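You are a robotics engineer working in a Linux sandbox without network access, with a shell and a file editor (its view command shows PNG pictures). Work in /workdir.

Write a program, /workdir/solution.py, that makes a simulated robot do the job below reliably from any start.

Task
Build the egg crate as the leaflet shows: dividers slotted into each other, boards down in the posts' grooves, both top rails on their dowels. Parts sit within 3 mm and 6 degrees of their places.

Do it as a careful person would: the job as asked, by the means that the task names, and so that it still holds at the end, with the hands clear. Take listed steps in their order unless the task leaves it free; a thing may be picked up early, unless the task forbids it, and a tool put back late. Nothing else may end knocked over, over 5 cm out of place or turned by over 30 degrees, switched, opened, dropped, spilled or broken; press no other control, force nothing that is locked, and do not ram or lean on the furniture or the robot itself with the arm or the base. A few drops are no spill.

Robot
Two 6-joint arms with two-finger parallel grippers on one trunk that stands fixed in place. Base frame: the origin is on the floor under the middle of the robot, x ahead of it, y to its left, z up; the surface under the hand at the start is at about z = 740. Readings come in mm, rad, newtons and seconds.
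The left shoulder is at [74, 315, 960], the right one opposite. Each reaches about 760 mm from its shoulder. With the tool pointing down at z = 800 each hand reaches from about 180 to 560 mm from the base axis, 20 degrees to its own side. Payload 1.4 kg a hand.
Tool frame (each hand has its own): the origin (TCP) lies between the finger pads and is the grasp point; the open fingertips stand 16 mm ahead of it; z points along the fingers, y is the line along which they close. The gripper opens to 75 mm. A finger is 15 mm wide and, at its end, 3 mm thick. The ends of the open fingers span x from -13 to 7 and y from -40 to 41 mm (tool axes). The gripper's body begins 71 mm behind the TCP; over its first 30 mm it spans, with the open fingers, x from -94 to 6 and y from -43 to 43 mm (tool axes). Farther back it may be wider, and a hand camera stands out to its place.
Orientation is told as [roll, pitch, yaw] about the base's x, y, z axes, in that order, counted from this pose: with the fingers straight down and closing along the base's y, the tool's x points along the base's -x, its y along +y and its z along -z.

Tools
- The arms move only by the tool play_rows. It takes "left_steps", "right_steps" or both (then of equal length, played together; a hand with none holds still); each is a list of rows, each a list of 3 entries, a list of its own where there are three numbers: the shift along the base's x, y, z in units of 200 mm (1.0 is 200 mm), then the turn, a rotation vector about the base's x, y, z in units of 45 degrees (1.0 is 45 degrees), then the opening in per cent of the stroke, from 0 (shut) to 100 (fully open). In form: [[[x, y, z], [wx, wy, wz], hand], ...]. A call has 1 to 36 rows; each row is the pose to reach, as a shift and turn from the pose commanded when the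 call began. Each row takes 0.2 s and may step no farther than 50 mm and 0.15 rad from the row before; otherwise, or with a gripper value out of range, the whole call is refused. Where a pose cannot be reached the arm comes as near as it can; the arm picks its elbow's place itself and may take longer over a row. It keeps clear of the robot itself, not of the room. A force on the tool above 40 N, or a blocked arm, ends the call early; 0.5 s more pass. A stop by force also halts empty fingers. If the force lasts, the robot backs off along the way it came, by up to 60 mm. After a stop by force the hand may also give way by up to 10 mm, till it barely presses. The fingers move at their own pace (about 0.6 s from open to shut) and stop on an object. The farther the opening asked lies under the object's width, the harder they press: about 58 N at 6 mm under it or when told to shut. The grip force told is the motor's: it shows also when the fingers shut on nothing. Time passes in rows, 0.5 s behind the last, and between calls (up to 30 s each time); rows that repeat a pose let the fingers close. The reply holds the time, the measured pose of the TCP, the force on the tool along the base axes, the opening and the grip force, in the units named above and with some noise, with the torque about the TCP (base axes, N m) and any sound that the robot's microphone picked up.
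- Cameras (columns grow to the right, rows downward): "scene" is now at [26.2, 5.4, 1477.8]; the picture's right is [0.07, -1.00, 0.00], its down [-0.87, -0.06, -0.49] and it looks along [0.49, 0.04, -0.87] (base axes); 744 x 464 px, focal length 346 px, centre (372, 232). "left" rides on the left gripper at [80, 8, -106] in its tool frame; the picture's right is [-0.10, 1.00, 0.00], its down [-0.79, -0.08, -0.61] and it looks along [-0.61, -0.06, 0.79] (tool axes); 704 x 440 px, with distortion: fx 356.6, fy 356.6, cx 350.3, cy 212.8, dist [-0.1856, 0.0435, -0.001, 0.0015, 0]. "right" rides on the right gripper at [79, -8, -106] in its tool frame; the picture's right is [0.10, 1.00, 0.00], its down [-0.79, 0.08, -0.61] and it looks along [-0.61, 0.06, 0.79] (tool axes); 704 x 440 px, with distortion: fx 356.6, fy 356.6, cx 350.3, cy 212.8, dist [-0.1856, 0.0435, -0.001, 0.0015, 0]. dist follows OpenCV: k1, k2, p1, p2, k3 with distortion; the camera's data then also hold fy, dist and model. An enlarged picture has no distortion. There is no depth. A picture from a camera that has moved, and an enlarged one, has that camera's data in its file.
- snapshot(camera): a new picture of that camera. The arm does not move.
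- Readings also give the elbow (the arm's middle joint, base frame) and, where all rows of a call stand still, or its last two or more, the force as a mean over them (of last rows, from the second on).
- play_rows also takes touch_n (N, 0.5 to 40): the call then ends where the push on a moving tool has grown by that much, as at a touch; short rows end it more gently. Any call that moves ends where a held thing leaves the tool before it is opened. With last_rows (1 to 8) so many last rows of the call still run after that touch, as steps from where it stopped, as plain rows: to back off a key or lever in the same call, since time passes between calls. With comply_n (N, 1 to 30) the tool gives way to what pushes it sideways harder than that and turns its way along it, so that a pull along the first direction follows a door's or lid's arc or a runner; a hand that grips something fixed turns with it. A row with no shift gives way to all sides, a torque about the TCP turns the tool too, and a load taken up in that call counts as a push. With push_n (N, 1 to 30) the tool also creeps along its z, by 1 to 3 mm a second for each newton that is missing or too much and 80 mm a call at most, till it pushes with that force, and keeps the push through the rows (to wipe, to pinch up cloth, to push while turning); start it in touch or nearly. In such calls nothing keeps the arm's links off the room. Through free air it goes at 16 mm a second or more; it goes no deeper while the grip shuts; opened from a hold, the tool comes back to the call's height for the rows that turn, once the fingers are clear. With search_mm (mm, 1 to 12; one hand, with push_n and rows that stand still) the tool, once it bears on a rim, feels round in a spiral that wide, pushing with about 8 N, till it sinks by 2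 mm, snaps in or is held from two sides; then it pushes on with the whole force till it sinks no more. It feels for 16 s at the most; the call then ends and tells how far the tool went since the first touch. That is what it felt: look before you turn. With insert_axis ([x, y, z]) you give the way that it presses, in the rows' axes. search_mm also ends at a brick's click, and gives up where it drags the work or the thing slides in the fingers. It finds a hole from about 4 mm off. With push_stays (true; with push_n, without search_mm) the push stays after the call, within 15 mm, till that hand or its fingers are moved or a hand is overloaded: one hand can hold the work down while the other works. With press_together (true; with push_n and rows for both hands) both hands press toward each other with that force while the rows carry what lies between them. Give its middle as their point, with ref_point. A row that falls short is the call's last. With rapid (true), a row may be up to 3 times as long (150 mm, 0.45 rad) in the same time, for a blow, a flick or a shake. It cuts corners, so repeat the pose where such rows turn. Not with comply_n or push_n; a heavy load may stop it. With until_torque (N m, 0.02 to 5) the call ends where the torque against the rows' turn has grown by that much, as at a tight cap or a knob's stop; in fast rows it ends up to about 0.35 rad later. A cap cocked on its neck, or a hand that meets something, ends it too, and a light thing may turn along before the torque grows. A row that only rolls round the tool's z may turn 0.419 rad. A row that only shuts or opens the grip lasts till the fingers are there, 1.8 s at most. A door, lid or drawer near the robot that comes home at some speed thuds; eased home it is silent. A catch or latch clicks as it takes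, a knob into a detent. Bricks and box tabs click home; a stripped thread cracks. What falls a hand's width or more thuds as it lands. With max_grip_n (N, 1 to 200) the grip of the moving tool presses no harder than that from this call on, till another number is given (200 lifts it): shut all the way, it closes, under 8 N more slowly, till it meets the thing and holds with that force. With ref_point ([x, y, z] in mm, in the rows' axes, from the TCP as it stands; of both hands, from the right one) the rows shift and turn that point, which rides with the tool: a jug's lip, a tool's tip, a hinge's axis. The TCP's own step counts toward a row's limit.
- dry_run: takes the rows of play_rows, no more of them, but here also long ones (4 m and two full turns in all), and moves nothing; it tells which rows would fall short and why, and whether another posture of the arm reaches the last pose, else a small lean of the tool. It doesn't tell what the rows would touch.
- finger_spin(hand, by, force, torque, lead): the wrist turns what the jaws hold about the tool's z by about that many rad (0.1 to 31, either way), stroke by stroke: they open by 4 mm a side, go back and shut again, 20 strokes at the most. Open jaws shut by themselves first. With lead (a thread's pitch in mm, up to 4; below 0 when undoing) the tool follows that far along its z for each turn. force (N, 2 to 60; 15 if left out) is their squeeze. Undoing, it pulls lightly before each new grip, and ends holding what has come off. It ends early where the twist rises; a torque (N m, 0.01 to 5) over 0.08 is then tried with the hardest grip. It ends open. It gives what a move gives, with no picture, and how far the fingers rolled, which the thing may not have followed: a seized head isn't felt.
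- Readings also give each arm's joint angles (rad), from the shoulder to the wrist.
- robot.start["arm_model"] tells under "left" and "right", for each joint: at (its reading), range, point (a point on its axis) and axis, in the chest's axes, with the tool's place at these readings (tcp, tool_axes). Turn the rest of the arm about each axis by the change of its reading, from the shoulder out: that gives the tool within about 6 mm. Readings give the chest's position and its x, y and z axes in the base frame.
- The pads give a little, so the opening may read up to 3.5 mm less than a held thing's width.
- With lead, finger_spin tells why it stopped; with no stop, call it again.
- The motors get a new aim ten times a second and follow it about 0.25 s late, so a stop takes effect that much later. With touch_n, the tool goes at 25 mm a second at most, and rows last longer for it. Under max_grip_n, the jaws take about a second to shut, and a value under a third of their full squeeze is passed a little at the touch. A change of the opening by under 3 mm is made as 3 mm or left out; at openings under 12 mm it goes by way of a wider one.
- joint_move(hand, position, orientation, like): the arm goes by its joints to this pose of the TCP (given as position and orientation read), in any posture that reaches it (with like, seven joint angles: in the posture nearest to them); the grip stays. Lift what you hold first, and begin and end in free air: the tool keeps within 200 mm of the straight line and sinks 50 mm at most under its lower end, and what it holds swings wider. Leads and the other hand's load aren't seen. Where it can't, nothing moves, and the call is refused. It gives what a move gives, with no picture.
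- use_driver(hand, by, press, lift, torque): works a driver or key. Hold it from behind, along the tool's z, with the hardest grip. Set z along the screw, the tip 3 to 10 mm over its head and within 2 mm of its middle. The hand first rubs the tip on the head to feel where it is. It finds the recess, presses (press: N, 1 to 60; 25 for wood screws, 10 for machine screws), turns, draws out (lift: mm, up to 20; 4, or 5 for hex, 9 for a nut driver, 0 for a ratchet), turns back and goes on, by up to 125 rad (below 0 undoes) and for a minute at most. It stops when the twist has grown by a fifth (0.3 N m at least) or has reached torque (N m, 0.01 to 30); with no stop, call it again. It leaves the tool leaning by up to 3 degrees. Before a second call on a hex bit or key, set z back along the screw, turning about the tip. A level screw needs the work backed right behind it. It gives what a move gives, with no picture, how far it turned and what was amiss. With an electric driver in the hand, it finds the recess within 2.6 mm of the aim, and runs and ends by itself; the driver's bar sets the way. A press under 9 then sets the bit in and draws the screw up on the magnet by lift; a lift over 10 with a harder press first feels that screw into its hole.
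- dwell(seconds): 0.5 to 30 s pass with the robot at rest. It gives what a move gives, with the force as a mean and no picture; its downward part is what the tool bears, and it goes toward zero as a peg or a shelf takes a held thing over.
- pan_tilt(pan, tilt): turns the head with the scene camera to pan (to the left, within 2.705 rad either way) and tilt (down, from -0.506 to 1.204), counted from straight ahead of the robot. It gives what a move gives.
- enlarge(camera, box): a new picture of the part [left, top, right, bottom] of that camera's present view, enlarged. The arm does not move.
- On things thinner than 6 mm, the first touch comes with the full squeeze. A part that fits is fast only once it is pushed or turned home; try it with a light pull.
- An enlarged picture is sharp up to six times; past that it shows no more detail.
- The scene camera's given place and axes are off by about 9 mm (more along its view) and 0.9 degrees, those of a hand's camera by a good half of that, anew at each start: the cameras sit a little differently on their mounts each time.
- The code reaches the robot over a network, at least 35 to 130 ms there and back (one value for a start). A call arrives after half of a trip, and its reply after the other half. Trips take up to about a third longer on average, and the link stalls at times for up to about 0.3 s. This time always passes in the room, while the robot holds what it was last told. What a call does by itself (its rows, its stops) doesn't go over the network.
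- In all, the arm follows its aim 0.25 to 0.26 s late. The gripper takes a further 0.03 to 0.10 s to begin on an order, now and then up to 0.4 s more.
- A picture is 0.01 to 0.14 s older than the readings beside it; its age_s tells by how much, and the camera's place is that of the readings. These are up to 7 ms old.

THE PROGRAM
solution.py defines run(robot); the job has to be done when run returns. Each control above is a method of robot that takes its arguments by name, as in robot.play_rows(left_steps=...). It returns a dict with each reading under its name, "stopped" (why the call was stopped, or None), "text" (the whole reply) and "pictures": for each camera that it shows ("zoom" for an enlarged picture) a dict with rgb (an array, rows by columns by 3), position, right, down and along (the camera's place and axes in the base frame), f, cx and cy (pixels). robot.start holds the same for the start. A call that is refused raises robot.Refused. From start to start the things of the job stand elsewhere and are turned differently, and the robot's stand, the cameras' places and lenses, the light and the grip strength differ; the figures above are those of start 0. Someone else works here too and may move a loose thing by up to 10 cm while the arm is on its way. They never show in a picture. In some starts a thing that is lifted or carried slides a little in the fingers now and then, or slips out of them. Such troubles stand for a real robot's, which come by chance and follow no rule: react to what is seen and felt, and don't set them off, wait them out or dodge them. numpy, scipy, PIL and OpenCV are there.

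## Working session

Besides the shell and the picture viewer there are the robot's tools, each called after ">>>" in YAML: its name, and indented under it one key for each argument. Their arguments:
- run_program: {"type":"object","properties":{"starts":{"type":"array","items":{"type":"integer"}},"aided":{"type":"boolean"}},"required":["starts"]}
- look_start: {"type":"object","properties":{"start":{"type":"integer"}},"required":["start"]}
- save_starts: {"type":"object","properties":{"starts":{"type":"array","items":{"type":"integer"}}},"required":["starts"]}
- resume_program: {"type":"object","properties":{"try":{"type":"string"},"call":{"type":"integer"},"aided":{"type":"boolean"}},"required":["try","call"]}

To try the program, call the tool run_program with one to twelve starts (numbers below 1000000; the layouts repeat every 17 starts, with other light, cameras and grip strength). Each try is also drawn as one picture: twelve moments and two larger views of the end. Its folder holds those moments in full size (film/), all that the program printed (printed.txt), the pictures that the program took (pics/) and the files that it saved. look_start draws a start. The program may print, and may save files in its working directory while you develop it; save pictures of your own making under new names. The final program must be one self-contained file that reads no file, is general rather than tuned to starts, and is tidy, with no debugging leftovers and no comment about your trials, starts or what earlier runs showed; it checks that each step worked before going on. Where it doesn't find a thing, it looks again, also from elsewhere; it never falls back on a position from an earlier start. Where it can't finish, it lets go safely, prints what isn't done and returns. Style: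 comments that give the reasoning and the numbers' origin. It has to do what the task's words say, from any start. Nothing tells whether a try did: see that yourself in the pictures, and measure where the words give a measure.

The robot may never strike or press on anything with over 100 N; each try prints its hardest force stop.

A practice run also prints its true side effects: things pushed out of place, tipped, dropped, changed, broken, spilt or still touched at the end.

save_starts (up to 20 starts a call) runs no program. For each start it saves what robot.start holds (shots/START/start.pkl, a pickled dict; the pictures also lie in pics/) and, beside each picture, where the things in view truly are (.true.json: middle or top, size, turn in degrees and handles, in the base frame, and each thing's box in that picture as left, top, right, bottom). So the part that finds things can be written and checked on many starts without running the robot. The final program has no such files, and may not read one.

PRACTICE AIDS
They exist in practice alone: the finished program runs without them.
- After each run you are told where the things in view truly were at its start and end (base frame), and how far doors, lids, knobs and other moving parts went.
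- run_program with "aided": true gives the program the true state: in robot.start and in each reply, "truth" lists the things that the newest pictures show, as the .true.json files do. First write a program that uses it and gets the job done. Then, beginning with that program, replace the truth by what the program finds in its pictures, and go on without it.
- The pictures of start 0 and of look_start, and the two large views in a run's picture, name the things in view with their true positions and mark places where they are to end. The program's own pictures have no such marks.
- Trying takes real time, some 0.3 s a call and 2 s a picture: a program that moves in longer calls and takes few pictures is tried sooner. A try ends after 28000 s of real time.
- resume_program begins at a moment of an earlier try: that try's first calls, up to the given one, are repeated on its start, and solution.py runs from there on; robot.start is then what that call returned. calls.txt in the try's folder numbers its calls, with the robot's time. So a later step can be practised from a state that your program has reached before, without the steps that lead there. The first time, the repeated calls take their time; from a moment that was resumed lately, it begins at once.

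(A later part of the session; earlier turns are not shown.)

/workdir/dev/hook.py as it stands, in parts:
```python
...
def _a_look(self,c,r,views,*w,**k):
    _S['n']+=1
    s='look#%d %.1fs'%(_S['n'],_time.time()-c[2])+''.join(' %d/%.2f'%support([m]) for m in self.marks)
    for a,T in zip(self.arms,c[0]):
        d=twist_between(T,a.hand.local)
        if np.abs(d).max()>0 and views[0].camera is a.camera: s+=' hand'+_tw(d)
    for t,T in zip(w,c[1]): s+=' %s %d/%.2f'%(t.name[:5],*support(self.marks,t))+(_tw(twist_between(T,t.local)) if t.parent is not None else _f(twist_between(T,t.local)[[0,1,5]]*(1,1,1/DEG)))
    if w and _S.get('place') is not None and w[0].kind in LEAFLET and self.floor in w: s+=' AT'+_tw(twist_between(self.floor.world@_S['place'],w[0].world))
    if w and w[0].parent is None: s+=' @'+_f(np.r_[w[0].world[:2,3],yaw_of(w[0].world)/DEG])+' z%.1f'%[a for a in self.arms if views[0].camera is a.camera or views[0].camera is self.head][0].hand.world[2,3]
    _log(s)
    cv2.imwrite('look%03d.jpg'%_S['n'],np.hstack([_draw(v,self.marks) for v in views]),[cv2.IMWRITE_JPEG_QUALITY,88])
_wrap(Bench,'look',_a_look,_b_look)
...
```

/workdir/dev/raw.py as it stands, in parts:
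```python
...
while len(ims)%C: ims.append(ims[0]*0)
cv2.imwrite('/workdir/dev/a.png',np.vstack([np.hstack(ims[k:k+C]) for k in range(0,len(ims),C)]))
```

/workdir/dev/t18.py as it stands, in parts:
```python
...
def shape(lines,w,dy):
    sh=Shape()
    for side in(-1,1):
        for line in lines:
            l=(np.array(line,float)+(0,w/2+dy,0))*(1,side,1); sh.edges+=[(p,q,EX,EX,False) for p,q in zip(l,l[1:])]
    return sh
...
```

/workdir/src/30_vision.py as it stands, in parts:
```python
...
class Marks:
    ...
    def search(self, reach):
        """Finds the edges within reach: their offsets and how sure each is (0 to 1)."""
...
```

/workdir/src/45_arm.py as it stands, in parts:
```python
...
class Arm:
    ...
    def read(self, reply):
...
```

```bash
cd /workdir; python3 - <<'E'
import cv2,numpy as np,re
def L(r,n,s): 
    im=cv2.resize(cv2.imread(f'runs/028_start{r}/{n}.jpg'),None,fx=s,fy=s,interpolation=cv2.INTER_AREA); cv2.putText(im,f'{r} {n}',(3,18),0,.6,(0,255,255),2); return im
def look_at(r,c):
    for l in open(f'runs/028_start{r}/log.txt'):
        m=re.match(r' *(\d+) .*look#(\d+)',l)
        if m and int(m[1])>=c: return 'look%03d'%int(m[2])
ims=[L(72,'loc003',.7),L(72,look_at(72,370),.7),L(64,'loc003',.7),L(64,look_at(64,272),.7)]
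W=max(i.shape[1] for i in ims)
cv2.imwrite('dev/a.png',np.vstack([cv2.copyMakeBorder(i,0,0,0,W-i.shape[1],0) for i in ims]))
E
awk '$1>=351 && $1<=382' runs/028_start72/log.txt | sed 's/  */ /g' | cut -c1-170
```

```text
 351 434.9 look#79 0.6s 1717/0.90 941/0.84 1061/0.81 floor 1595/0.86[-0.0 0.1 -0.0] @[380.3 0.5 -45.2] z1008.8
 351 434.9 seat cross divider OK [0.6 0.1 0.1 -0.1 0.0 -0.0]
 351 434.9 seat long divider OK [0.7 0.4 0.2 0.6 -0.0 -0.1]
 351 434.9 seat long divider OK [0.7 0.1 0.2 0.4 -0.0 -0.0]
 351 434.9 watch left
 351 434.9 pick cross divider
 351 434.9 grip right cross divider 
 356 443.9 look#80 0.8s 1083/0.70 958/0.78 hand[-0.2 -0.5 2.5 -0.0 0.2 -0.1] cross 331/0.94[0.3 -1.5 0.1] @[379.4 -309.6 -115.4] z793.9
 357 446.8 settle [1.8 -0.7 0.3 -0.1 0.4 -0.0] 0 pulses -> 0.47 [1.8 -0.7 0.3 -0.1 0.4 -0.0]
 359 446.8 look#81 1.1s 1032/0.68 910/0.77 hand[0.0 -0.3 -0.4 -0.0 -0.1 -0.0] cross 325/0.94[0.0 0.0 0.0] @[379.3 -309.6 -115.4] z782.7
 364 454.5 settle [0.6 3.2 -2.5 -1.1 -0.3 0.7] 4 pulses -> 2.44 [0.3 3.8 -1.5 -1.1 -0.1 0.6]
 366 454.5 look#82 0.5s 1017/0.73 844/0.74 hand[-0.2 0.5 0.1 0.0 0.0 0.0] cross 304/0.94[0.0 -0.1 -0.0] @[379.0 -309.5 -115.5] z776.6
 372 462.5 settle [-0.4 4.3 -1.8 -1.0 -0.0 0.5] 6 pulses -> 5.74 [-0.2 4.5 -1.8 -1.0 0.1 0.6]
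 374 462.5 look#83 0.5s 1015/0.73 846/0.76 hand[-0.1 0.1 -0.0 -0.0 -0.0 -0.1] cross 304/0.93[-0.0 0.1 0.1] @[378.8 -309.4 -115.6] z776.7
 382 472.8 settle [-0.5 4.4 -1.9 -1.0 -0.0 0.3] 8 pulses -> 5.99 [-0.6 4.6 -1.3 -1.1 0.2 0.6]
 382 472.8 grip RAISED Changed the cross divider is not where it was
 382 472.8 recover 
```

View /workdir/dev/a.png

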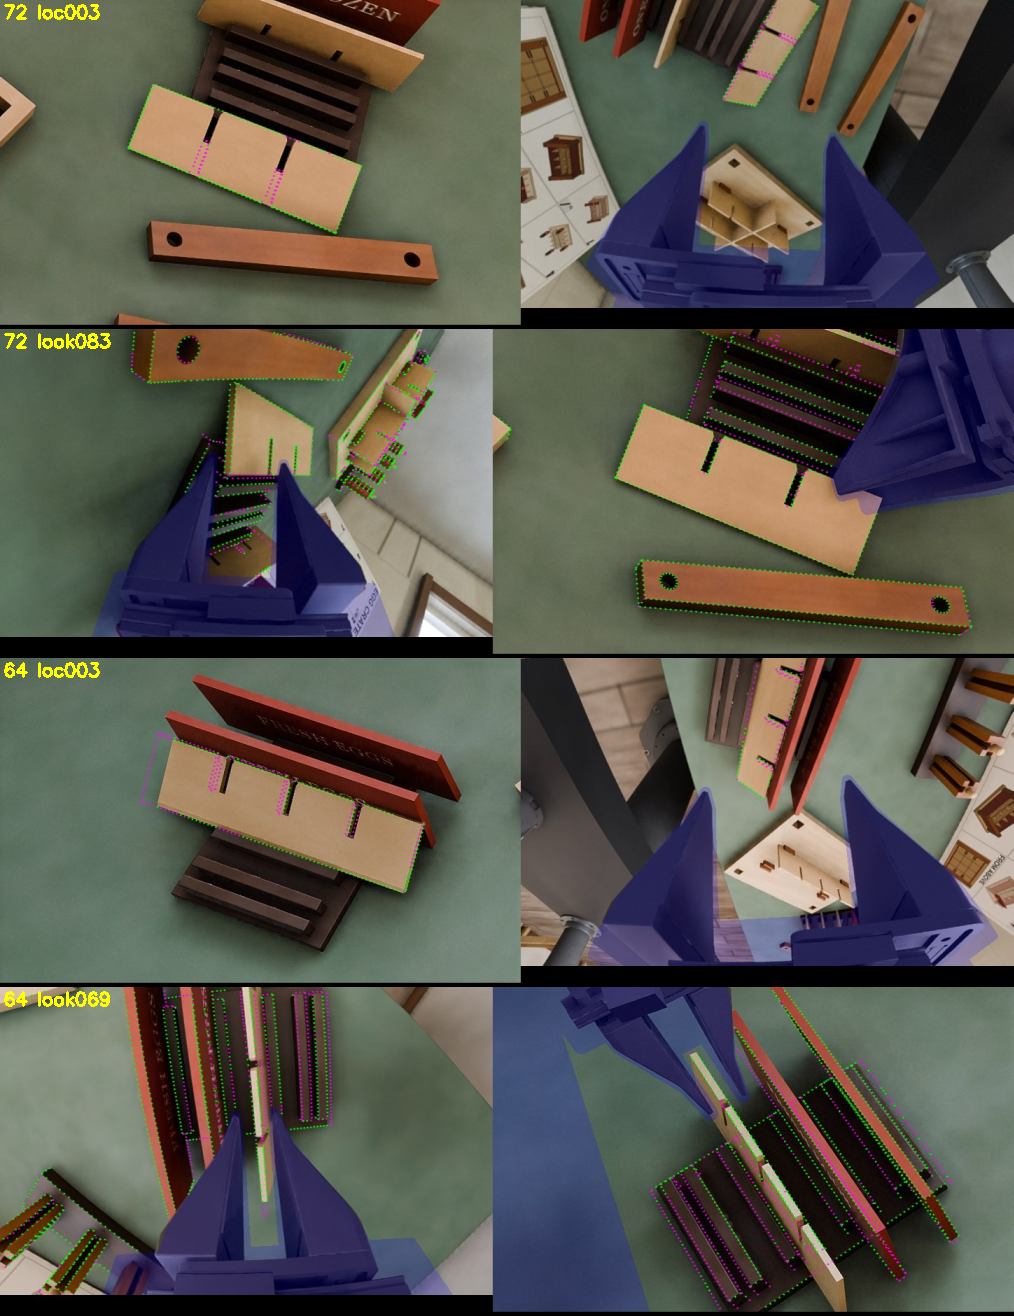

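```bash
cd /workdir; for f in $(grep -l "left the tool" runs/0*/log.txt); do echo "== $f"; python3 - $f <<'E'
import sys,re
L=open(sys.argv[1]).read().split('\n')
for i,l in enumerate(L):
    if 'left the tool' in l:
        c=int(l.split()[0])
        g=[x for x in L[:i] if 'gripped' in x][-1]; p=[x for x in L[:i] if ' pick ' in x][-1]
        f=[x for x in L[i:] if ' found ' in x][:1]
        print('  call',c,re.search(r'row \d+',l)[0],'| gripped at call',g.split()[0],' '.join(p.split()[2:]),'|',' '.join(f[0].split()[2:]) if f else '')
        d=sys.argv[1][:-7]; print('    ',[' '.join(x.split()[1::2]) for x in open(d+'calls.txt').read().split('\n')[int(g.split()[0])-1:c]])
E
done
```

```text
== runs/024_start45/log.txt
  call 1311 row 6 | gripped at call 1306 pick top rail | 
     ['1350.4 play_rows', '1352.2 play_rows', '1354.2 play_rows', '1354.3 snapshot', '1354.4 enlarge', '1356.8 play_rows']
== runs/027_start57/log.txt
  call 405 row 5 | gripped at call 400 pick top rail | found top rail [439.4 -390.8 747.0] up [0.0 0.0 10.0] on None
     ['485.4 play_rows', '487.2 play_rows', '489.1 play_rows', '489.2 snapshot', '489.3 enlarge', '491.3 play_rows']
  call 1019 row 7 | gripped at call 1013 pick side board | found side board [359.6 225.2 774.0] up [0.0 0.0 10.0] on None
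     ['1181.0 play_rows', '1182.8 play_rows', '1184.8 play_rows', '1184.9 snapshot', '1185.0 enlarge', '1188.1 play_rows', '1190.1 play_rows']
== runs/027_start58/log.txt
  call 72 row 6 | gripped at call 67 pick long divider | found long divider [210.8 232.6 747.5] up [0.0 -9.8 -1.8] on None
     ['101.9 play_rows', '103.8 play_rows', '105.8 play_rows', '105.8 snapshot', '105.9 enlarge', '108.9 play_rows']
== runs/028_start65/log.txt
  call 1417 row 6 | gripped at call 1412 pick top rail | found top rail [444.6 -421.5 747.0] up [0.0 0.0 10.0] on None
     ['1577.2 play_rows', '1579.0 play_rows', '1581.0 play_rows', '1581.0 snapshot', '1581.2 enlarge', '1584.0 play_rows']
== runs/028_start67/log.txt
  call 161 row 6 | gripped at call 156 pick long divider | found long divider [332.5 377.7 766.5] up [0.0 10.0 -0.1] on short stand
     ['190.6 play_rows', '192.6 play_rows', '194.6 play_rows', '194.6 snapshot', '194.7 enlarge', '197.4 play_rows']
```

```bash
cd /workdir; export OMP_NUM_THREADS=1; python3 dev/ev.py 028/70 | grep -v "seat .*OK\|inspect\|recover\|take_stock\|find_fallen\|locate\|leans" | cut -c1-210 | grep -A42 INDUCED | head -64
```

```text
  !44 INDUCED DROP top rail [405.6 116.1 839.6]
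  !45 TEXT left joints allow a turn about the tool's z of: [0.873, -3.316] heard: thud
  !47 put_down RAISED Halt a part has slipped out of the fingers
  !48 lose top rail |L
  !62 seat top rail NO not entered
  !62 found top rail [403.2 116.6 752.0] up [0.0 10.0 0.0] on None
  !62 slide floor 
  !62 clear_away top rail 
62 pick top rail: 13.0 w14 d18 cost 0.0
  !79 put_down left  |L 13.6 w14 d8 cost 0.3
  !105 drag left floor [586.0 67.6 -175.7] 12 {post block [5.3 -2.8 0 0 0 -.6]} (#25 low 0.47) {short stand [.1 -3.6 0 0 0 -.3]} (#26 low 0.51)
  !126 dragged [458.5 42.7 166.4] goal [460.0 40.0 165.0] |L {short stand [.5 .9 0 0 0 -.6]} {hand [-.4 .1 -1.4 0 .1 -.1]} {floor [-3.1 -4.8 0 0 0 .2]} {short stand [-4.0 5.0 -.1 0 0 .3]}
134 pick long divider: {short stand [.2 -.4 .4 .1 0 .1]} {post block [-7.0 3.1 0 0 0 .5]} {long divider [-.4 .1 .7 1.8 .3 1.0]} 3.2 w4 d22 cost 0.3 |I #38[-.1 1.5 28.1 0 .2 -.5] #39[1.9 -.6 12.9 -.5 -.3 0] v v 
193 pick long divider: 3.2 w4 d22 cost 0.4 |I {long divider [-2.5 -.1 -5.6 -.1 3.6 0]} #49[-6.1 -1.1 21.1 -.2 5.0 -.6] #50[2.5 -.2 13.2 -.3 -.6 0] v #51[-2.2 .3 1.7 -.1 .8 -.1] #52[1.0 .1 3.3 .4 -.2 .2] v #53[-
252 pick cross divider: 2.9 w4 d18 cost 0.8 |I #61[-1.8 -3.0 66.1 -.1 0 -1.3]
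331 pick cross divider: 2.9 w4 d18 cost 0.8 |I #77[-1.2 .8 69.9 .1 .4 -.5] #78[.5 -2.3 53.6 -.7 .2 -.1] #79[1.1 -1.6 53.8 -.6 0 0] v #80[-.9 .2 44.2 .1 .8 0] #81[2.2 -1.2 28.6 -.6 -.4 -.2] v #82[0 .8 19.7 0 .3 
412 pick cross divider: 2.9 w4 d18 cost 0.3 |I #91[-1.4 .2 66.6 0 .4 .1] #92[1.6 -1.3 52.8 -.3 -.1 .9] v #93[-2.4 1.0 38.3 .6 1.4 .9] #94[.8 -1.2 27.6 -.2 -.4 1.0] #95[1.1 -.7 27.6 0 -.5 .5] v {long divider [.3
491 pick post: 23.5 w24 d26 cost 0.8 |I #106[-3.6 5.0 31.0 .5 1.0 .2] #107[2.1 -.9 17.4 -.4 -.8 -.6] v #108[-.6 .4 11.6 .1 0 -.7] #109[-.5 .2 .3 .1 -.1 -.3] |L #110[-.5 .1 .3 0 0 -.6] #111[-.3 .2 .2 .1 -.1 -.6]
541 pick post: <6p 1.13> 23.2 w24 d26 cost 1.3 |I #116[5.8 2.6 30.1 -.2 -1.3 -1.0] #117[-1.5 -.5 17.5 .2 .8 -.1] #118[-1.4 .1 17.3 .5 1.0 .2] v #119[.5 -.2 11.6 .4 .4 .1] #120[-.1 -.2 1.9 .3 .4 0] #121[-.2 -.2 
609 pick post: 23.2 w24 d26 cost 1.3 |I #128[-1.1 7.7 30.4 1.0 -.5 -1.0] #129[2.9 -1.9 16.5 -.5 -.6 .5] #130[-.8 -1.5 18.3 -.8 .1 -.3] v #131[.3 .4 8.4 -.1 -.3 -.4] #132[-.3 .4 2.1 0 0 -.2] #133[.2 .3 .1 .1 -.1
677 pick post: 23.2 w24 d26 cost 0.5 |I #140[.7 -1.8 31.4 -.6 .6 -.1] #141[-.3 3.2 17.7 1.1 0 1.2] #142[1.5 2.1 17.5 .9 -.4 .4] v #143[.2 -.1 8.7 .3 .1 .3] #144[.2 0 .2 .3 0 .1] |L #145[.1 .2 0 .1 -.1 -.1] #146
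738 pick side board: 4.9 w6 d19 cost 0.4 |I #151[-4.0 -.2 100.5 -.3 .4 -.1] #152[1.3 -.2 86.1 -.3 -.7 .1] v #153[-1.8 .2 76.5 -.1 .7 .1] v {side board [0 -.3 .1 -.3 0 0]} #154[-4.7 -.1 67.0 -.4 1.9 .1] #155[1.0
809 pick side board: 4.9 w6 d19 cost 0.8 |I
  !827 INDUCED DROP side board [476.5 334.5 848.2]
  !828 TEXT left joints allow a turn about the tool's z of: [0.873, -3.316] heard: thud
  !830 insert RAISED Halt a part has slipped out of the fingers
  !831 lose side board |L
  !850 turned side board [-0.0 -0.0 68.0 180.0 0.0 0.0]
  !850 seat side board NO not entered
  !850 found side board [517.3 370.5 761.8] up [-1.0 -9.6 2.7] on None
859 pick side board: 66.7 w68 d6 cost 2.2
  !877 hand_over side board 5.2 w6 d19 cost 1.0 |L |I #186[3.8 1.8 98.9 .2 -1.0 -.3] #187[-.4 -.1 86.2 -.3 .1 -.2] v #188[.7 1.7 78.6 .6 -.6 -.2] <12p 1.79> #189[-2.9 -1.5 77.1 1.7 2.1 .3] <12p 1.58> #190[-1.7 
1038 pick end board: 5.2 w6 d20 cost 1.6 {end board [2.0 1.2 -1.8 .5 -1.0 -.8]} |I #204[-5.5 .8 97.3 .3 1.6 -.6] <6p 0.59> #205[1.8 .1 87.2 0 -.4 .1] v #206[-.4 1.3 78.4 .6 .7 0] <12p 1.70> #207[-1.9 -1.8 76.4 
1140 pick end board: 4.9 w6 d18 cost 2.3
  !1158 hand_over end board 5.2 w6 d20 cost 1.6 |L |I #228[1.9 -1.2 102.9 -.2 -.2 .4] #229[-.9 0 85.9 .8 -.1 .7] v #230[.4 -1.4 77.2 .1 -.7 .7] <12p 1.87> #231[-2.8 1.0 76.6 -2.0 1.8 -.2] <12p 1.89> #232[-3.3 .
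1307 pick top rail: 13.0 w14 d18 cost 0.2
  !1324 turned top rail [-0.0 0.0 14.0 180.0 0.0 0.0]
  !1324 hand_over top rail {long stand [0 0 0 0 0 0]} 23.2 w24 d10 cost 0.8 |L |I #252[1.1 -5.3 29.5 -.6 -.5 -.1] #253[-.9 .5 16.6 .2 .3 -.4] {long divider [.1 .4 .1 .5 0 -.1]} #254[-1.1 .1 16.5 .2 .4 -.2] v #2
1394 pick top rail: {hand [-1.3 -.5 3.0 .7 -.7 -.6]} 23.2 w24 d10 cost 1.6 {top rail [0 -.1 -.6 0 -.3 0]} |I #263[-3.7 4.5 33.5 .6 .9 0] #264[.3 -.2 17.2 -.8 .1 .2] v v #265[-.6 .8 10.2 -.1 .6 .1] #266[-.6 -.7 
  !1470 slide_back
  !1477 seat long divider NO [2.2 1.1 0.2 0.7 -0.1 0.1]
1477 pick long divider: 3.2 w4 d22 cost 0.6 #277[27.1 103.7 -69.2 .3 -.6 -89.8] (#277 low 0.50)
  !1494 look RAISED Changed the long divider is not where it was
  !1501 TEXT left joints allow a turn about the tool's z of: [2.443, -1.745] heard: thud, thud (#278 low 0.35)
  !1506 lose cross divider
  !1506 lose cross divider
  !1514 turned cross divider [0.0 0.0 50.0 180.0 0.0 0.0]
  !1529 TEXT right hand out of reach, approached as far as the arm can: row 7 (row 7: joint 2, 4, 6 at its end (1 is at the shoulder); short by 10.0 mm and 0.017 rad) right joints allow a turn about the tool' {
  !1530 turned cross divider [0.0 0.0 50.0 180.0 0.0 0.0]
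  !1532 TEXT right hand out of reach, approached as far as the arm can: row 1 (row 1: joint 2, 4, 6 at its end (1 is at the shoulder); short by 21.0 mm and 0.087 rad) right joints allow a turn about the tool'
  !1533 TEXT right hand out of reach, approached as far as the arm can: row 1 (row 1: joint 2, 4, 6 at its end (1 is at the shoulder); short by 7.0 mm and 0.052 rad) right joints allow a turn about the tool's
  !1537 TEXT right hand out of reach, approached as far as the arm can: row 1 (row 1: joint 2, 4, 6 at its end (1 is at the shoulder); short by 24.0 mm and 0.105 rad) right joints allow a turn about the tool'
  !1538 TEXT right hand out of reach, approached as far as the arm can: row 1 (row 1: joint 2, 4, 6 at its end (1 is at the shoulder); short by 14.0 mm and 0.087 rad) right joints allow a turn about the tool' (
  !1547 TEXT right hand out of reach, approached as far as the arm can: row 1 (row 1: joint 2, 4, 6 at its end (1 is at the shoulder); short by 23.0 mm and 0.105 rad) right joints allow a turn about the tool'
  !1548 TEXT right hand out of reach, approached as far as the arm can: row 1 (row 1: joint 2, 4, 6 at its end (1 is at the shoulder); short by 15.0 mm and 0.105 rad) right joints allow a turn about the tool'
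  !1551 TEXT right hand out of reach, approached as far as the arm can: row 1 (row 1: joint 2, 4, 6 at its end (1 is at the shoulder); short by 14.0 mm and 0.122 rad) right joints allow a turn about the tool'
  !1553 TEXT right hand out of reach, approached as far as the arm can: row 1 (row 1: joint 2, 4, 6 at its end (1 is at the shoulder); short by 23.0 mm and 0.105 rad) right joints allow a turn about the tool'
  !1554 TEXT right hand out of reach, approached as far as the arm can: row 1 (row 1: joint 2, 4, 6 at its end (1 is at the shoulder); short by 13.0 mm and 0.07 rad) right joints allow a turn about the tool's (
  !1557 TEXT right hand out of reach, approached as far as the arm can: row 1 (row 1: joint 2, 4, 6 at its end (1 is at the shoulder); short by 24.0 mm and 0.105 rad) right joints allow a turn about the tool'
  !1558 TEXT right hand out of reach, approached as far as the arm can: row 3 (row 3: joint 2, 4, 6 at its end (1 is at the shoulder); short by 6.0 mm and 0.035 rad) right joints allow a turn about the tool's
  !1560 TEXT right hand out of reach, approached as far as the arm can: row 1 (row 1: joint 2, 4, 6 at its end (1 is at the shoulder); short by 14.0 mm and 0.122 rad) right joints allow a turn about the tool'
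  !1562 TEXT right hand out of reach, approached as far as the arm can: row 1 (row 1: joint 2, 4, 6 at its end (1 is at the shoulder); short by 23.0 mm and 0.105 rad) right joints allow a turn about the tool'
  !1563 TEXT right hand out of reach, approached as far as the arm can: row 1 (row 1: joint 2, 4, 6 at its end (1 is at the shoulder); short by 14.0 mm and 0.07 rad) right joints allow a turn about the tool's (
  !1564 seat cross divider NO not entered
```

```bash
cd /workdir && wc -l src/* && cat src/70_job.py
```

```text
   190 src/10_geometry.py
   158 src/20_parts.py
   286 src/30_vision.py
   147 src/35_finding.py
   138 src/37_fallen.py
   151 src/40_kinematics.py
   226 src/45_arm.py
   268 src/50_bench.py
   519 src/60_plan.py
   630 src/70_job.py
  2713 total
# ----------------------------------------------------------------------------
# The job
# ----------------------------------------------------------------------------
# How far a part may sit off its place within its play: mm along, degrees about its axes.
PLAYS = {LONG: ((1.5, 0.3, 0.1), (0.7, 0.1, 0.2)), CROSS: ((0.7, 0.7, 0.15), (1, 0.15, 0.8)),
         POST: ((0.3, 0.3, 0.15), (0.6, 0.6, 2)), SIDE: ((0.5, 0.4, 0.15), (0.6, 0.1, 0.2)),
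         END: ((0.5, 0.4, 0.15), (0.6, 0.1, 0.2)), RAIL: ((0.5, 0.5, 0.15), (0.5, 0.15, 0.3))}
HOVER = 3.5  # above a rim while lining up: the pulses scatter by about 1.5 mm in height


def gauge(frame, points, shift, turn_deg, drift=np.zeros(3)):
    """For Arm.settle: the errors of points and of the turn of a frame on the tool, in its axes and in tolerances.

    drift is the way that the points will go per mm of height, which is then no error."""
    R = frame[:3, :3]
    ways = (np.eye(3) - np.outer(drift * (1, 1, 0), EZ)) @ R.T / np.array(shift)[:, None]
    rows = [np.c_[ways, np.cross(point, ways)] for point in apply(frame, points)]
    return np.vstack(rows + [np.c_[np.zeros((3, 3)), R.T / np.array(turn_deg)[:, None] / DEG]])


class Job(Planner):
    def __init__(self, robot):
        super().__init__(robot)
        self.ready = self.shaken = False
        self.work_place, self.errand, self.slid = None, None, {}
        # A fit or a plan with nothing to go on ends in a ValueError.
        self.troubles = Halt, ValueError, robot.Refused
        self.moves_left, self.slides_left = 45, 6  # 15 parts and 2 stands, and two more goes at each

    # -- getting about
    def travel(self, arm, goal, anyhow=False):
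        if not arm.in_step:
            arm.synchronise()
        lack, legs = self.route(arm, drawn_in(goal))
        if lack > 15 and not anyhow:
            self.park(arm.partner)
            lack, legs = self.route(arm, drawn_in(goal))
        self.errand = arm, arm.links(goal)[-1]
        if lack > 15 and not anyhow:
            raise Halt(f"the {arm.name} arm has no free way")
        for leg in legs:
            if not arm.follow(leg):
                raise Halt(f"the {arm.name} arm met something on its way")

    def rest_angles(self, arm):
        """Out to the side, where the arm hides nothing from the head; a part is kept over the table."""
        x, y, from_wall = (420, 440, 190) if arm.held else (230, 520, 155)
        y = min(y * arm.side, self.wall.local[1, 3] - from_wall)
        return arm.solve(tool_pose((x, y, 950), 50 * DEG * arm.side, 0))

    def parked(self, arm):
        return np.abs(arm.q - self.rest_angles(arm)).max() < 6 * DEG

    def park(self, arm):
        """An arm has to get out somehow, so it takes even a narrow way."""
        if not self.parked(arm):
            self.travel(arm, self.rest_angles(arm), anyhow=True)

    def watch(self, arm):
        goal = self.lookout(arm)
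        if np.abs(arm.q - goal).max() > 6 * DEG:
            self.travel(arm, goal)
            self.look([self.view(arm), self.view(None, corners(self.floor))], self.floor)

    def prepare(self):
        for arm in self.arms:
            arm.synchronise()
            arm.follow([self.rest_angles(arm)])
        self.find_kit()
        for arm in self.arms:
            # Three unlike poses, high enough for the first 30 mm of error, bring that down to a few.
            for x, y, z, heading, tilt in ((280, 220, 960, -20, 0), (380, 400, 950, -75, 5), (370, 130, 930, 20, 12)):
                self.travel(arm, arm.solve(tool_pose((x, y * arm.side, z), heading * arm.side * DEG, tilt * DEG)))
                view = self.view(arm)
                if z == 960:
                    self.find_fingers(arm, [self.wide[arm.name], view])
                self.look([view])
            self.park(arm)
        self.ready = True

    def study(self, arm, thing, *more, aside=False):
        """Looks at a thing from a hand and, enlarged, from the head and perhaps from the other hand."""
        points = np.vstack([corners(t, 20) for t in (thing, thing.parent or thing, *more) if t.shape])
        views = [self.view(arm), self.view(None, points)]
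        if aside:
            views.append(self.view(arm.partner, points))
        self.look(views, thing, *more)
        return views

    # -- taking hold and letting go
    def grip(self, arm, thing, grasp, standoff=22):
        measure = gauge(np.eye(4), [(0, 0, TIP / 2)], (2, 0.8, 1.2), (1.2, 2, 1))

        def target(back):
            return thing.world @ grasp.take @ pose(-EZ * back)

        arm.open_to(grasp.opening)
        self.travel(arm, arm.solve(target(grasp.depth + standoff)))
        self.study(arm, thing)
        for back in [grasp.depth + short for short in (22, 5) if short < standoff] + [0]:
            arm.glide(target(back))
            arm.settle(target(back), measure / 2, 4)
            self.study(arm, thing)
        if arm.settle(target(0), measure, 6) > 3:
            self.study(arm, thing)
            if arm.settle(target(0), measure, 8) > 4:
                raise Changed(thing) if thing.fallen else Halt(f"the fingers did not get round the {thing.name}")
        arm.open_to(0)
        # The pads give by up to 3.5 mm.
        if not max(grasp.width - 4.5, 1.2) < arm.width < grasp.width + 3:
            raise Changed(thing) if thing.fallen else Halt(f"the fingers closed to {arm.width} mm on the {thing.name}")

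    def seize(self, arm, part, grasp):
        """The pads square a gripped part up; within their plane it stays as it was, and may slide later."""
        offset = twist_between(np.eye(4), inv(arm.hand.world) @ part.world @ grasp.take)
        part.parent, part.place, part.restless, arm.held = arm.hand, None, True, part
        part.local = nudge(np.eye(4), offset * (1, 0, 1, 0, 1, 0)) @ inv(grasp.hold)
        rocking = 0.4 if grasp.width < 30 else 2  # a board that is held by its edges can rock
        part.doubt = doubt((2, 0.5, 2), (rocking, 2, 0.4), grasp.hold)
        part.wander = doubt((2, 0.05, 2), (rocking / 8, 2, 0.05), grasp.hold)

    def holding(self, arm):
        """The grasp that an arm has by now on its part."""
        hold = inv(arm.held.local)
        return Grasps(hold, hold, *np.array([arm.width, min(round(arm.width) + 1 + 2 * MARGIN, STROKE), 20, 0]))

    def pick(self, move):
        arm, part = move.arm, move.part
        racks = [part.parent] if part.parent else []
        self.grip(arm, part, move.grasp)
        self.seize(arm, part, move.grasp)
        if self.entered(part) is None:
            self.lift(arm, 24)
        views = self.study(arm, part, *racks)
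        if part.fallen:
            self.turn_to_fit(part, views)

    def let_go(self, arm):
        arm.play([arm.q] * 2)
        arm.held = None
        arm.open_to(arm.width + 1 + 2 * MARGIN)

    def withdraw(self, arm, way=42):
        arm.follow(drawn_in(arm.line(arm.hand.world, arm.hand.world @ pose(-EZ * way))), 60)

    def put_down(self, arm, spot):
        """Lays the held part on the table."""
        part = arm.held
        self.travel(arm, arm.solve(shifted(spot, EZ * 16) @ inv(part.local)))
        self.study(arm, part)
        self.lower(arm, part, shifted(spot, -EZ))
        arm.play([arm.q] * 2)
        part.rest_on_table()
        self.let_go(arm)
        self.withdraw(arm)
        self.study(arm, part)

    def set_aside(self, arm):
        self.put_down(arm, self.lay_aside(arm.held, [(0, Move(arm, arm.held, self.holding(arm)))]).place)

    def clear_away(self, part, swept=()):
        move = self.lay_aside(part, self.pickings(part), swept)
        self.park(move.arm.partner)
        self.pick(move)
        self.put_down(move.arm, move.place)

    def hand_over(self, move):
        taker, giver, part = move.arm, move.arm.partner, move.part
        self.park(taker)
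        self.travel(giver, giver.solve(move.place @ inv(part.local)))
        self.study(giver, part)
        self.grip(taker, part, move.grasp, HANDOVER_WAY - move.grasp.depth)
        giver.held = None
        self.seize(taker, part, move.grasp)
        self.let_go(giver)
        self.withdraw(giver, HANDOVER_WAY)
        views = self.study(taker, part, aside=True)
        if part.fallen:
            self.turn_to_fit(part, views)

    # -- sliding the floor or a stand
    def drag(self, arm, thing, path):
        """Draws the gripped thing along a path, about 25 mm at a time, and looks where it has got to."""
        hold, lag = inv(thing.world) @ arm.hand.world, np.zeros(6)
        rim = apply(inv(thing.world), corners(thing))
        for i, goal in enumerate(path):
            if i + 1 < len(path) and np.abs(apply(goal, rim) - corners(thing)).max() < 20:
                continue
            aims = arm.line(arm.hand.world, goal @ hold)
            # About 3 N overcome the table's friction; a light lift keeps the hand from adding to it.
            pull = 3 * unit((goal @ hold - arm.hand.world)[:3, 3] * (1, 1, 0)) + EZ
            if not arm.follow(aims, 50, arm.pressing(pull, arm.hand.world[:3, 3]) + lag):
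                raise Halt(f"the {thing.name} sticks")
            lag = np.clip(lag + 0.5 * (aims[-1] - arm.q), -3 * DEG, 3 * DEG)
            T = arm.hand.world @ inv(hold)
            thing.local, thing.doubt = flat(*T[:2, 3], thing.local[2, 3], yaw_of(T)), sliding(4, 3)
            self.study(arm, thing)
            if np.abs(apply(goal, rim) - corners(thing)).max() > 30:
                raise Halt(f"the {thing.name} does not follow")

    def slide(self, thing, path):
        for part in self.in_the_way(thing, path):
            self.clear_away(part, [Frame(T, t.shape) for t in self.family(thing)
                                   for T in path[::2] @ inv(thing.world) @ t.world])
        while len(path) > 1:
            arm, grasp, count = self.handle(thing, path)
            if count < 2:
                raise Halt(f"the {thing.name} cannot be slid any farther")
            self.park(arm.partner)
            self.grip(arm, thing, grasp)
            self.drag(arm, thing, path[1:count])
            self.let_go(arm)
            self.withdraw(arm)
            self.study(arm, thing)
            path = path[count - 1:]

    def rest_of(self, stand, path):
        """What is left of a stand's path; nothing if someone else has moved it off that."""
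        rim = apply(inv(stand.world), corners(stand))
        away = np.array([np.abs(apply(T, rim) - corners(stand)).max() for T in path])
        return path[away.argmin():] if away.min() < 35 else path[:0]

    def bring_in(self, stand):
        """Slides a stand into reach, or on from where a mishap has left it. Tells whether there was a way to go."""
        path = self.rest_of(stand, self.slid[stand]) if stand in self.slid else []
        if not len(path):
            path = self.stand_slide(stand)
            if path is None:
                return False
            self.slid[stand] = path
        if len(path) < 2 or not self.slides_left:
            return False
        self.slides_left -= 1
        self.slide(stand, path)
        return True

    def slide_back(self):
        """A stand that someone else has moved since stays where they put it."""
        stand = list(self.slid)[-1]
        path = self.rest_of(stand, self.slid[stand][::-1])
        if len(path) > 1:
            self.slide(stand, path)
        del self.slid[stand]

    # -- putting a part in
    def rims(self, kind, place, height):
        """How far the parts that guide a part's two ends are off their places at a height, along and across."""
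        mates = [t for t in self.things if t.kind is MATES[kind] and t.place is not None]
        offsets = np.zeros((2, 2))
        for i, end in enumerate((-SPAN[kind], SPAN[kind]) if mates else ()):
            point = apply(place, (end, 0, min(height, SLOT_END) if kind is CROSS else height))
            mate = min(mates, key=lambda t: np.linalg.norm(t.place[:2, 3] - point[:2]))
            offsets[i] = (apply(mate.local @ inv(mate.place), point) - point) @ place[:3, :2]
        return offsets

    def opening(self, kind, place, gate):
        """A gate over a place, in the room, shifted and turned with the parts that form its rim."""
        along, across = np.clip(self.rims(kind, place, gate.height), -gate.follows, gate.follows).T
        yaw = (across[1] - across[0]) / (2 * SPAN[kind])
        return self.floor.world @ place @ flat(along[gate.ends].mean(), across.mean(), 0, yaw) @ gate.pose

    def way_in(self, part, place):
        """The gates as things stand. Long dividers that lean unlike each other are caught one by one.

        A slot binds on a divider that leans 11 degrees against it, so the end over the one that leans more
        outwards dips first. It draws that one parallel to the other, and levels out if that leans outwards too."""
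        if part.kind is not CROSS or self.tied():
            return gates(part.kind)
        lean = self.rims(CROSS, place, SLOT_END)[:, 0]
        outward, above = lean * (-1, 1), self.heights(part, self.floor.world @ place) - SLOT_END
        caught = above < -2
        low = (outward - 0.3 * above + 20 * caught).argmax()
        level = np.ptp(lean) < 2.4 and (caught.sum() != 1 or outward[1 - low] > 2)
        return gates(CROSS, 0 if level else 2 * low - 1, abs(lean.mean()) > 1)

    def heights(self, part, goal):
        """How far the two guided points of a part are above where a pose has them."""
        ends = np.outer((-1, 1), EX * SPAN[part.kind])
        return (apply(part.world, ends) - apply(goal, ends))[:, 2]

    def passed(self, part, place, gate, depth, tries=0):
        """Whether the part is so far past a rim, or stands on the floor, where a divider has to be in its place too."""
        goal = self.opening(part.kind, place, gate)
        heights = self.heights(part, goal)[gate.ends]
        if gate.height:
            return heights.max() < -depth
        off = twist_between(goal, part.world)
        stray = {LONG: abs(off[0]) / 2, CROSS: abs(off[1]) + abs(off[5]) * CLIP_Y}.get(part.kind, 0)
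        # What a stiff hold keeps from the last millimetres drops home when it is let go.
        extra = (0, 0.2, 0.6, 2.5, 2.5)[tries]
        return heights.mean() < 1.2 + extra and heights.max() < 2 + extra and stray < 0.9 + 0.2 * tries

    def hover(self, arm, part, goal, gate):
        """The tool's pose just above a gate from which the shoulder's pitch alone takes the part through it.

        Joints break free at different moments, so a straight start strays by more than the chamfers take.
        Also gives the measure for settling there, and the part's rise per radian of that pitch."""
        q = arm.solve(shifted(goal, -EZ * 0.7) @ inv(part.local))
< truncated lines 311-337 >
... 1:
                arm.pulse(-np.eye(6)[1] * left / rise)

    def thread(self, arm, part, place):
        """Looks, and deals with the first gate that the part has not passed. Tells whether it got through all."""
        tries, stage, patience, strained = [0] * len(gates(part.kind)), 0, 0, 0
        while max(tries) < 4 and strained < 2:
            self.study(arm, part, self.floor, aside=True)
            way = self.way_in(part, place)
            while stage and not self.passed(part, place, way[stage - 1], 0.3):
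                stage -= 1
            while self.passed(part, place, way[stage], 2, tries[stage]):
                stage += 1
                if stage == len(way):
                    return True
            gate = way[stage]
            goal = self.opening(part.kind, place, gate)
            off = twist_between(goal, part.world)
            if (stage or off[2] < 0) and (np.abs(off[:2]).max() > 9 or np.abs(off[3:]).max() > 13 * DEG):
                return False
            if gate.slack is None:
                # Its guides take it home.
                self.lower(arm, part, goal, 3 + 2 * tries[stage])
                self.press(arm, part, 7 + 2 * tries[stage])
                tries[stage] += 1
                continue
            if not patience:
                # After two misses the pictures are not trusted to the half millimetre.
                dither = self.rng.normal(size=2) * 0.8 * (tries[stage] > 1)
            # The post that a board lies against gives way by up to 4 mm, so each new go leans on it farther.
            along = 0.8 * tries[stage] * np.sign(gate.pose[0, 3]) or dither[0]
            above, measure, rise = self.hover(arm, part, goal @ pose((along, dither[1], 0)), gate)
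            miss = twist_between(above, arm.hand.world)
            if np.abs(measure @ miss).max() > 1.15 + 0.2 * patience:
                if np.linalg.norm(miss[:3]) > 5:
                    self.lower(arm, part, shifted(above @ part.local, EZ * 4))
                    arm.glide(shifted(above, EZ * 1.5), 40)
                patience += 1
                strained += arm.settle(above, measure) > 3 or patience > 5
                continue
            self.swing(arm, part, goal, rise, 3 if gate.height else 0.5)
            if gate.height or tries[stage]:
                self.lower(arm, part, shifted(goal, -EZ * (4.5 if gate.height else 2)), 3 + tries[stage])
            tries[stage], patience, strained = tries[stage] + 1, 0, 0
        return False

    def lift(self, arm, height):
        """Straight up, in short steps: long ones stray enough to take the neighbours along."""
        start = arm.hand.world
        for z in np.linspace(0, height, int(height / 13) + 2)[1:]:
            arm.follow(drawn_in(arm.line(arm.hand.world, shifted(start, EZ * z))), 40)

    def insert(self, arm, part, place):
        """Up to three goes from above; a part that others rest on is only pushed down, never drawn out."""
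        kind = part.kind
        buried = any(t.place is not None and LEAFLET.index(t.kind) > LEAFLET.index(kind) for t in self.things)
        for _ in range(3):
            start = shifted(self.opening(kind, place, gates(kind)[0]), EZ * 18)
            fresh = self.entered(part) is None
            if fresh:
                self.travel(arm, arm.solve(start @ inv(part.local)))
            if self.thread(arm, part, place):
                return
            # Past the hand a board's tilt shows to 2 degrees only, so near home it is let go and measured afresh.
            nearly = fresh and kind in (SIDE, END) and self.heights(part, self.floor.world @ place).max() < 10
            if (buried or nearly) and self.entered(part) is not None:
                return
            self.lift(arm, max(-self.heights(part, start).min() - 6, 5))
            self.study(arm, part, self.floor, aside=True)
        raise Halt(f"the {part.name} does not go in")

    def seat(self, part):
        """Counts a part as built in if it sits well inside the task's 3 mm and 6 degrees of a place."""
        place = self.entered(part)
        if place is not None:
            goal = self.floor.world @ place
            off = twist_between(goal, part.world)
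            off[3] *= self.tied() or part.kind is not LONG
            # A board's ends are hidden in the grooves, which leave it half a millimetre. Outside one it is 15 mm off.
            off[[0, 1, 3]] *= part.kind not in (SIDE, END)
            # Under both rails little of a board shows, and it has only 2 mm of room.
            capped = part.kind in (SIDE, END) and not self.vacant(RAIL)
            off[2] *= not capped
            down = self.heights(part, goal).max() < 3 + 3 * capped
            if down and np.linalg.norm(off[:3]) < 2.5 and np.linalg.norm(off[3:]) < 4.5 * DEG:
                part.attach(self.floor)
                part.place, part.fallen = place, False
        for placed in (t for t in self.things if t.place is not None):
            placed.restless = placed.kind is LONG and not self.tied()
            tipping = doubt(0, (5 * placed.restless, 0, 0), pose(EZ * 3.5))
            placed.doubt = placed.wander = doubt(*PLAYS[placed.kind]) + tipping

    def release(self, arm, part):
        """Lets go of a part in its place, and sees whether it stays."""
        arm.play([arm.q] * 2)
        part.attach(self.floor)
        part.doubt = part.wander = doubt(0.8, (5 if part.kind is LONG else 1, 0.7, 0.7))
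        self.let_go(arm)
        self.study(arm, part, self.floor, aside=True)
        self.withdraw(arm)
        views = self.study(arm, part, self.floor, aside=True)
        if part.kind is POST and part.fallen:
            self.turn_to_fit(part, views, upright=True)
        self.seat(part)
        self.shaken = part.place is None

    def deliver(self, arm, planned=None):
        """Builds in the held part, or passes it to the other hand if it cannot be built in as it is held."""
        part, place = arm.held, self.entered(arm.held)
        if place is None:
            grasp = self.holding(arm)
            places, costs = self.deliveries(arm, part, grasp[None], lenient=True)
            costs = costs[:, 0] + oddness(part.kind, grasp.hold) - [3 * np.array_equal(p, planned) for p in places]
            if costs.min() > HANDOVER_COST:
                cost, move = self.handover(arm, part, grasp)
                if cost < min(costs.min(), NEVER):
                    return self.hand_over(move)
            if costs.min() > 40:
                return self.set_aside(arm)
            place = places[costs.argmin()]
        self.watch(arm.partner)
        self.insert(arm, part, place)
        self.release(arm, part)

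    # -- the whole
    def advance(self, kind):
        """Does the next thing that is needed to build in a part of this kind."""
        for arm in self.arms:
            if arm.held:
                return self.deliver(arm) if arm.held.kind is kind else self.set_aside(arm)
        for part in self.family(self.floor)[1:]:
            if part.kind is not kind and part.place is None and self.entered(part) is None:
                return self.clear_away(part)
        parts = [t for t in self.loose(kind) if t.fallen or t.parent is self.floor][:1] or self.loose(kind)
        move, stand = self.next_move(parts), parts[0].parent
        if move is None and stand and stand.kind in RACKS[:2] and self.bring_in(stand):
            return
        move = move or self.fetch(parts[0])
        if move is None:
            self.work_place = None
            raise Halt(f"no {kind.name} is in reach")
        self.watch(move.arm.partner)
        self.pick(move)
        self.deliver(move.arm, move.place)

    def inspect(self):
        """With the hands clear, measures every part afresh from three sides."""
        for arm in self.arms:
            self.watch(arm)
        parts = self.family(self.floor)[1:]
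        views = [self.view(arm, corners(self.floor, 40)) for arm in (None, *self.arms)]
        for part in parts:
            # A long divider can slide along its clips while most of its edges still fit.
            part.restless = part.kind is LONG or part.place is None
            part.doubt = doubt(0.7, 0.8) if part.place is not None else doubt(2, 2)
            part.wander = doubt((10 if part.kind is LONG else 0.7, 0.7, 0.7), 0.8)
        self.look(views, self.floor)
        for part in parts:
            part.place = None
        for part in sorted(parts, key=lambda t: -LEAFLET.index(t.kind)):
            count, share = support(self.marks, part)
            if count > 30 and share < 0.3:
                self.lose(part)
            else:
                self.seat(part)
        self.shaken = False

    def undone(self):
        return [kind for kind in LEAFLET if self.vacant(kind)]

    def build(self):
        while self.moves_left:
            self.moves_left -= 1
            while self.missing:
                self.find_fallen(self.missing[0])
            if self.work_place is None or np.abs(corners(self.floor) - self.work_place).max() > 40:
                path = self.floor_slide()
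                # With no good place for it, the floor stays, and the parts are handed over as needed.
                if path is not None:
                    self.slide(self.floor, path)
                self.work_place = corners(self.floor)
            if self.shaken:
                self.inspect()
            elif self.undone():
                self.advance(self.undone()[0])
            elif self.slid:
                self.slide_back()
            else:
                self.inspect()
                if not self.undone():
                    return

    # -- after trouble
    def get_clear(self):
        """Brings both hands out of the work; only a part that is truly held stays in the fingers."""
        reply = self.robot.dwell(seconds=1.0)
        for arm in self.arms:
            arm.read(reply)
            if arm.has_lost():
                self.lose(arm.held)
                arm.held = None
        for arm in sorted(self.arms, key=lambda a: a.held is not None):
            if not arm.in_step:
                arm.synchronise()
            if arm.held is None and arm.grip == 0:
                self.let_go(arm)
            if arm.held is None and self.gaps(arm, arm.q[None])[0] < 20:
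                self.withdraw(arm)
            elif arm.held and self.entered(arm.held) is not None:
                self.lift(arm, ENTRY[arm.held.kind] + 5)
        for arm in sorted(self.arms, key=lambda a: a.held is not None):
            self.park(arm)

    def recover(self, trouble):
        self.errand[0].mishaps.append(self.errand[1])
        self.shaken = len(self.family(self.floor)) > 1
        for arm in self.arms:
            # Pulses against a contact have taught nothing about the joints' friction.
            arm.stickiness, arm.in_step = np.zeros((2, 6)), False
        self.get_clear()
        for arm in self.arms:
            # A wrong fit may have spoilt the estimate of the arm's errors, so it is trusted less.
            arm.doubt += FIRST_DOUBT / 20
            if arm.held:
                arm.held.doubt = arm.held.doubt + 20 * arm.held.wander
                self.study(arm, arm.held)
        self.take_stock(getattr(trouble, "thing", None))

    def bears_out(self, part, views, loose, least):
        """Fits a missing part's edges, and tells whether so large a share of them shows."""
        screens = self.things + [part, self.trunk]
        self.turn_to_fit(part, views)
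        hunt(views, [part], screens, part, loose, self.rng)
        count, share = support(fit(views, [part], screens, {part: loose}, (2, 1))[0])
        return count > 40 and share > least

    def find_fallen(self, part):
        """Looks for a missing part from the head, and then with a hand from one side after another."""
        kind, last, chart = part.kind, part.world, height_chart(self.things)
        for arm in self.arms:
            self.park(arm)
        clues = [self.clues(self.view(), kind)]
        for reach in (80, 80, 160, 300):
            spot = (locate(kind, clues, chart, self.open_table, last, reach, self.rng)[0] @ kind.middle)[:3, 3]
            views = [self.view(None, spot + box_points(np.full(3, -110), np.full(3, 110), 1e3) * (1, 1, 0.3))]
            clues.append(self.clues(views[0], kind))
            part.local, score = locate(kind, [clues[0], clues[-1]], chart, self.open_table, last, reach, self.rng)
            # On the open table one view is enough, and a hand would see nothing there to tell its own place by.
            if score > 1 and part.over_table()[3] < 9:
                part.rest_on_table()
                free = clearance(carried(part.world, outline_balls(part)), self.things, table=0) > 0
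                if free and self.bears_out(part, views, part.doubt, 0.65):
                    break
            arm, goal = self.overlook(spot, [c.view.camera.world[:3, 2] for c in clues])
            arm.open_to(STROKE)
            self.travel(arm, goal)
            views.append(self.view(arm))
            with suppress(Changed):
                self.look(views[::-1])
            views[1].camera = Frame(arm.camera.world)
            clues.append(self.clues(views[1], kind))
            part.local, score = locate(kind, clues[1:], chart, self.open_table, last, reach, self.rng)
            if score > 0.5 and self.bears_out(part, views, doubt(1.5, 1.5, kind.middle), 0.5):
                break
            self.park(arm)
        else:
            part.local = last
            raise Halt(f"the {part.name} could not be found")
        self.adopt(part)
        self.seat(part)

    def abandon(self, arm):
        """Lays a held part aside or, failing that, lowers it where it is till it touches, and lets go."""
        if arm.held:
            with suppress(*self.troubles):
                self.set_aside(arm)
        if arm.held:
            with suppress(*self.troubles):
                down = shifted(arm.hand.world, EZ * (TABLE - corners(arm.held)[:, 2].min()))
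                arm.play(drawn_in(arm.line(arm.hand.world, down)), touch_n=15)
            self.let_go(arm)
            self.withdraw(arm)

    def finish(self):
        """Lets go of whatever is still held, takes the hands away and tells what is left."""
        for step in (self.get_clear, *[partial(self.abandon, arm) for arm in self.arms], self.get_clear):
            with suppress(*self.troubles):
                step()
        left = [f"{len(self.vacant(kind))} {kind.name}" for kind in self.undone()]
        print("Not built in: " + ", ".join(left) if left else "The crate is built.")


def run(robot):
    job, trouble = Job(robot), None
    for _ in range(14):
        try:
            if not job.ready:
                job.prepare()
            elif trouble:
                job.recover(trouble)
            job.build()
            break
        except job.troubles as why:
            print("Trouble:", why)
            trouble = why
    job.finish()
```

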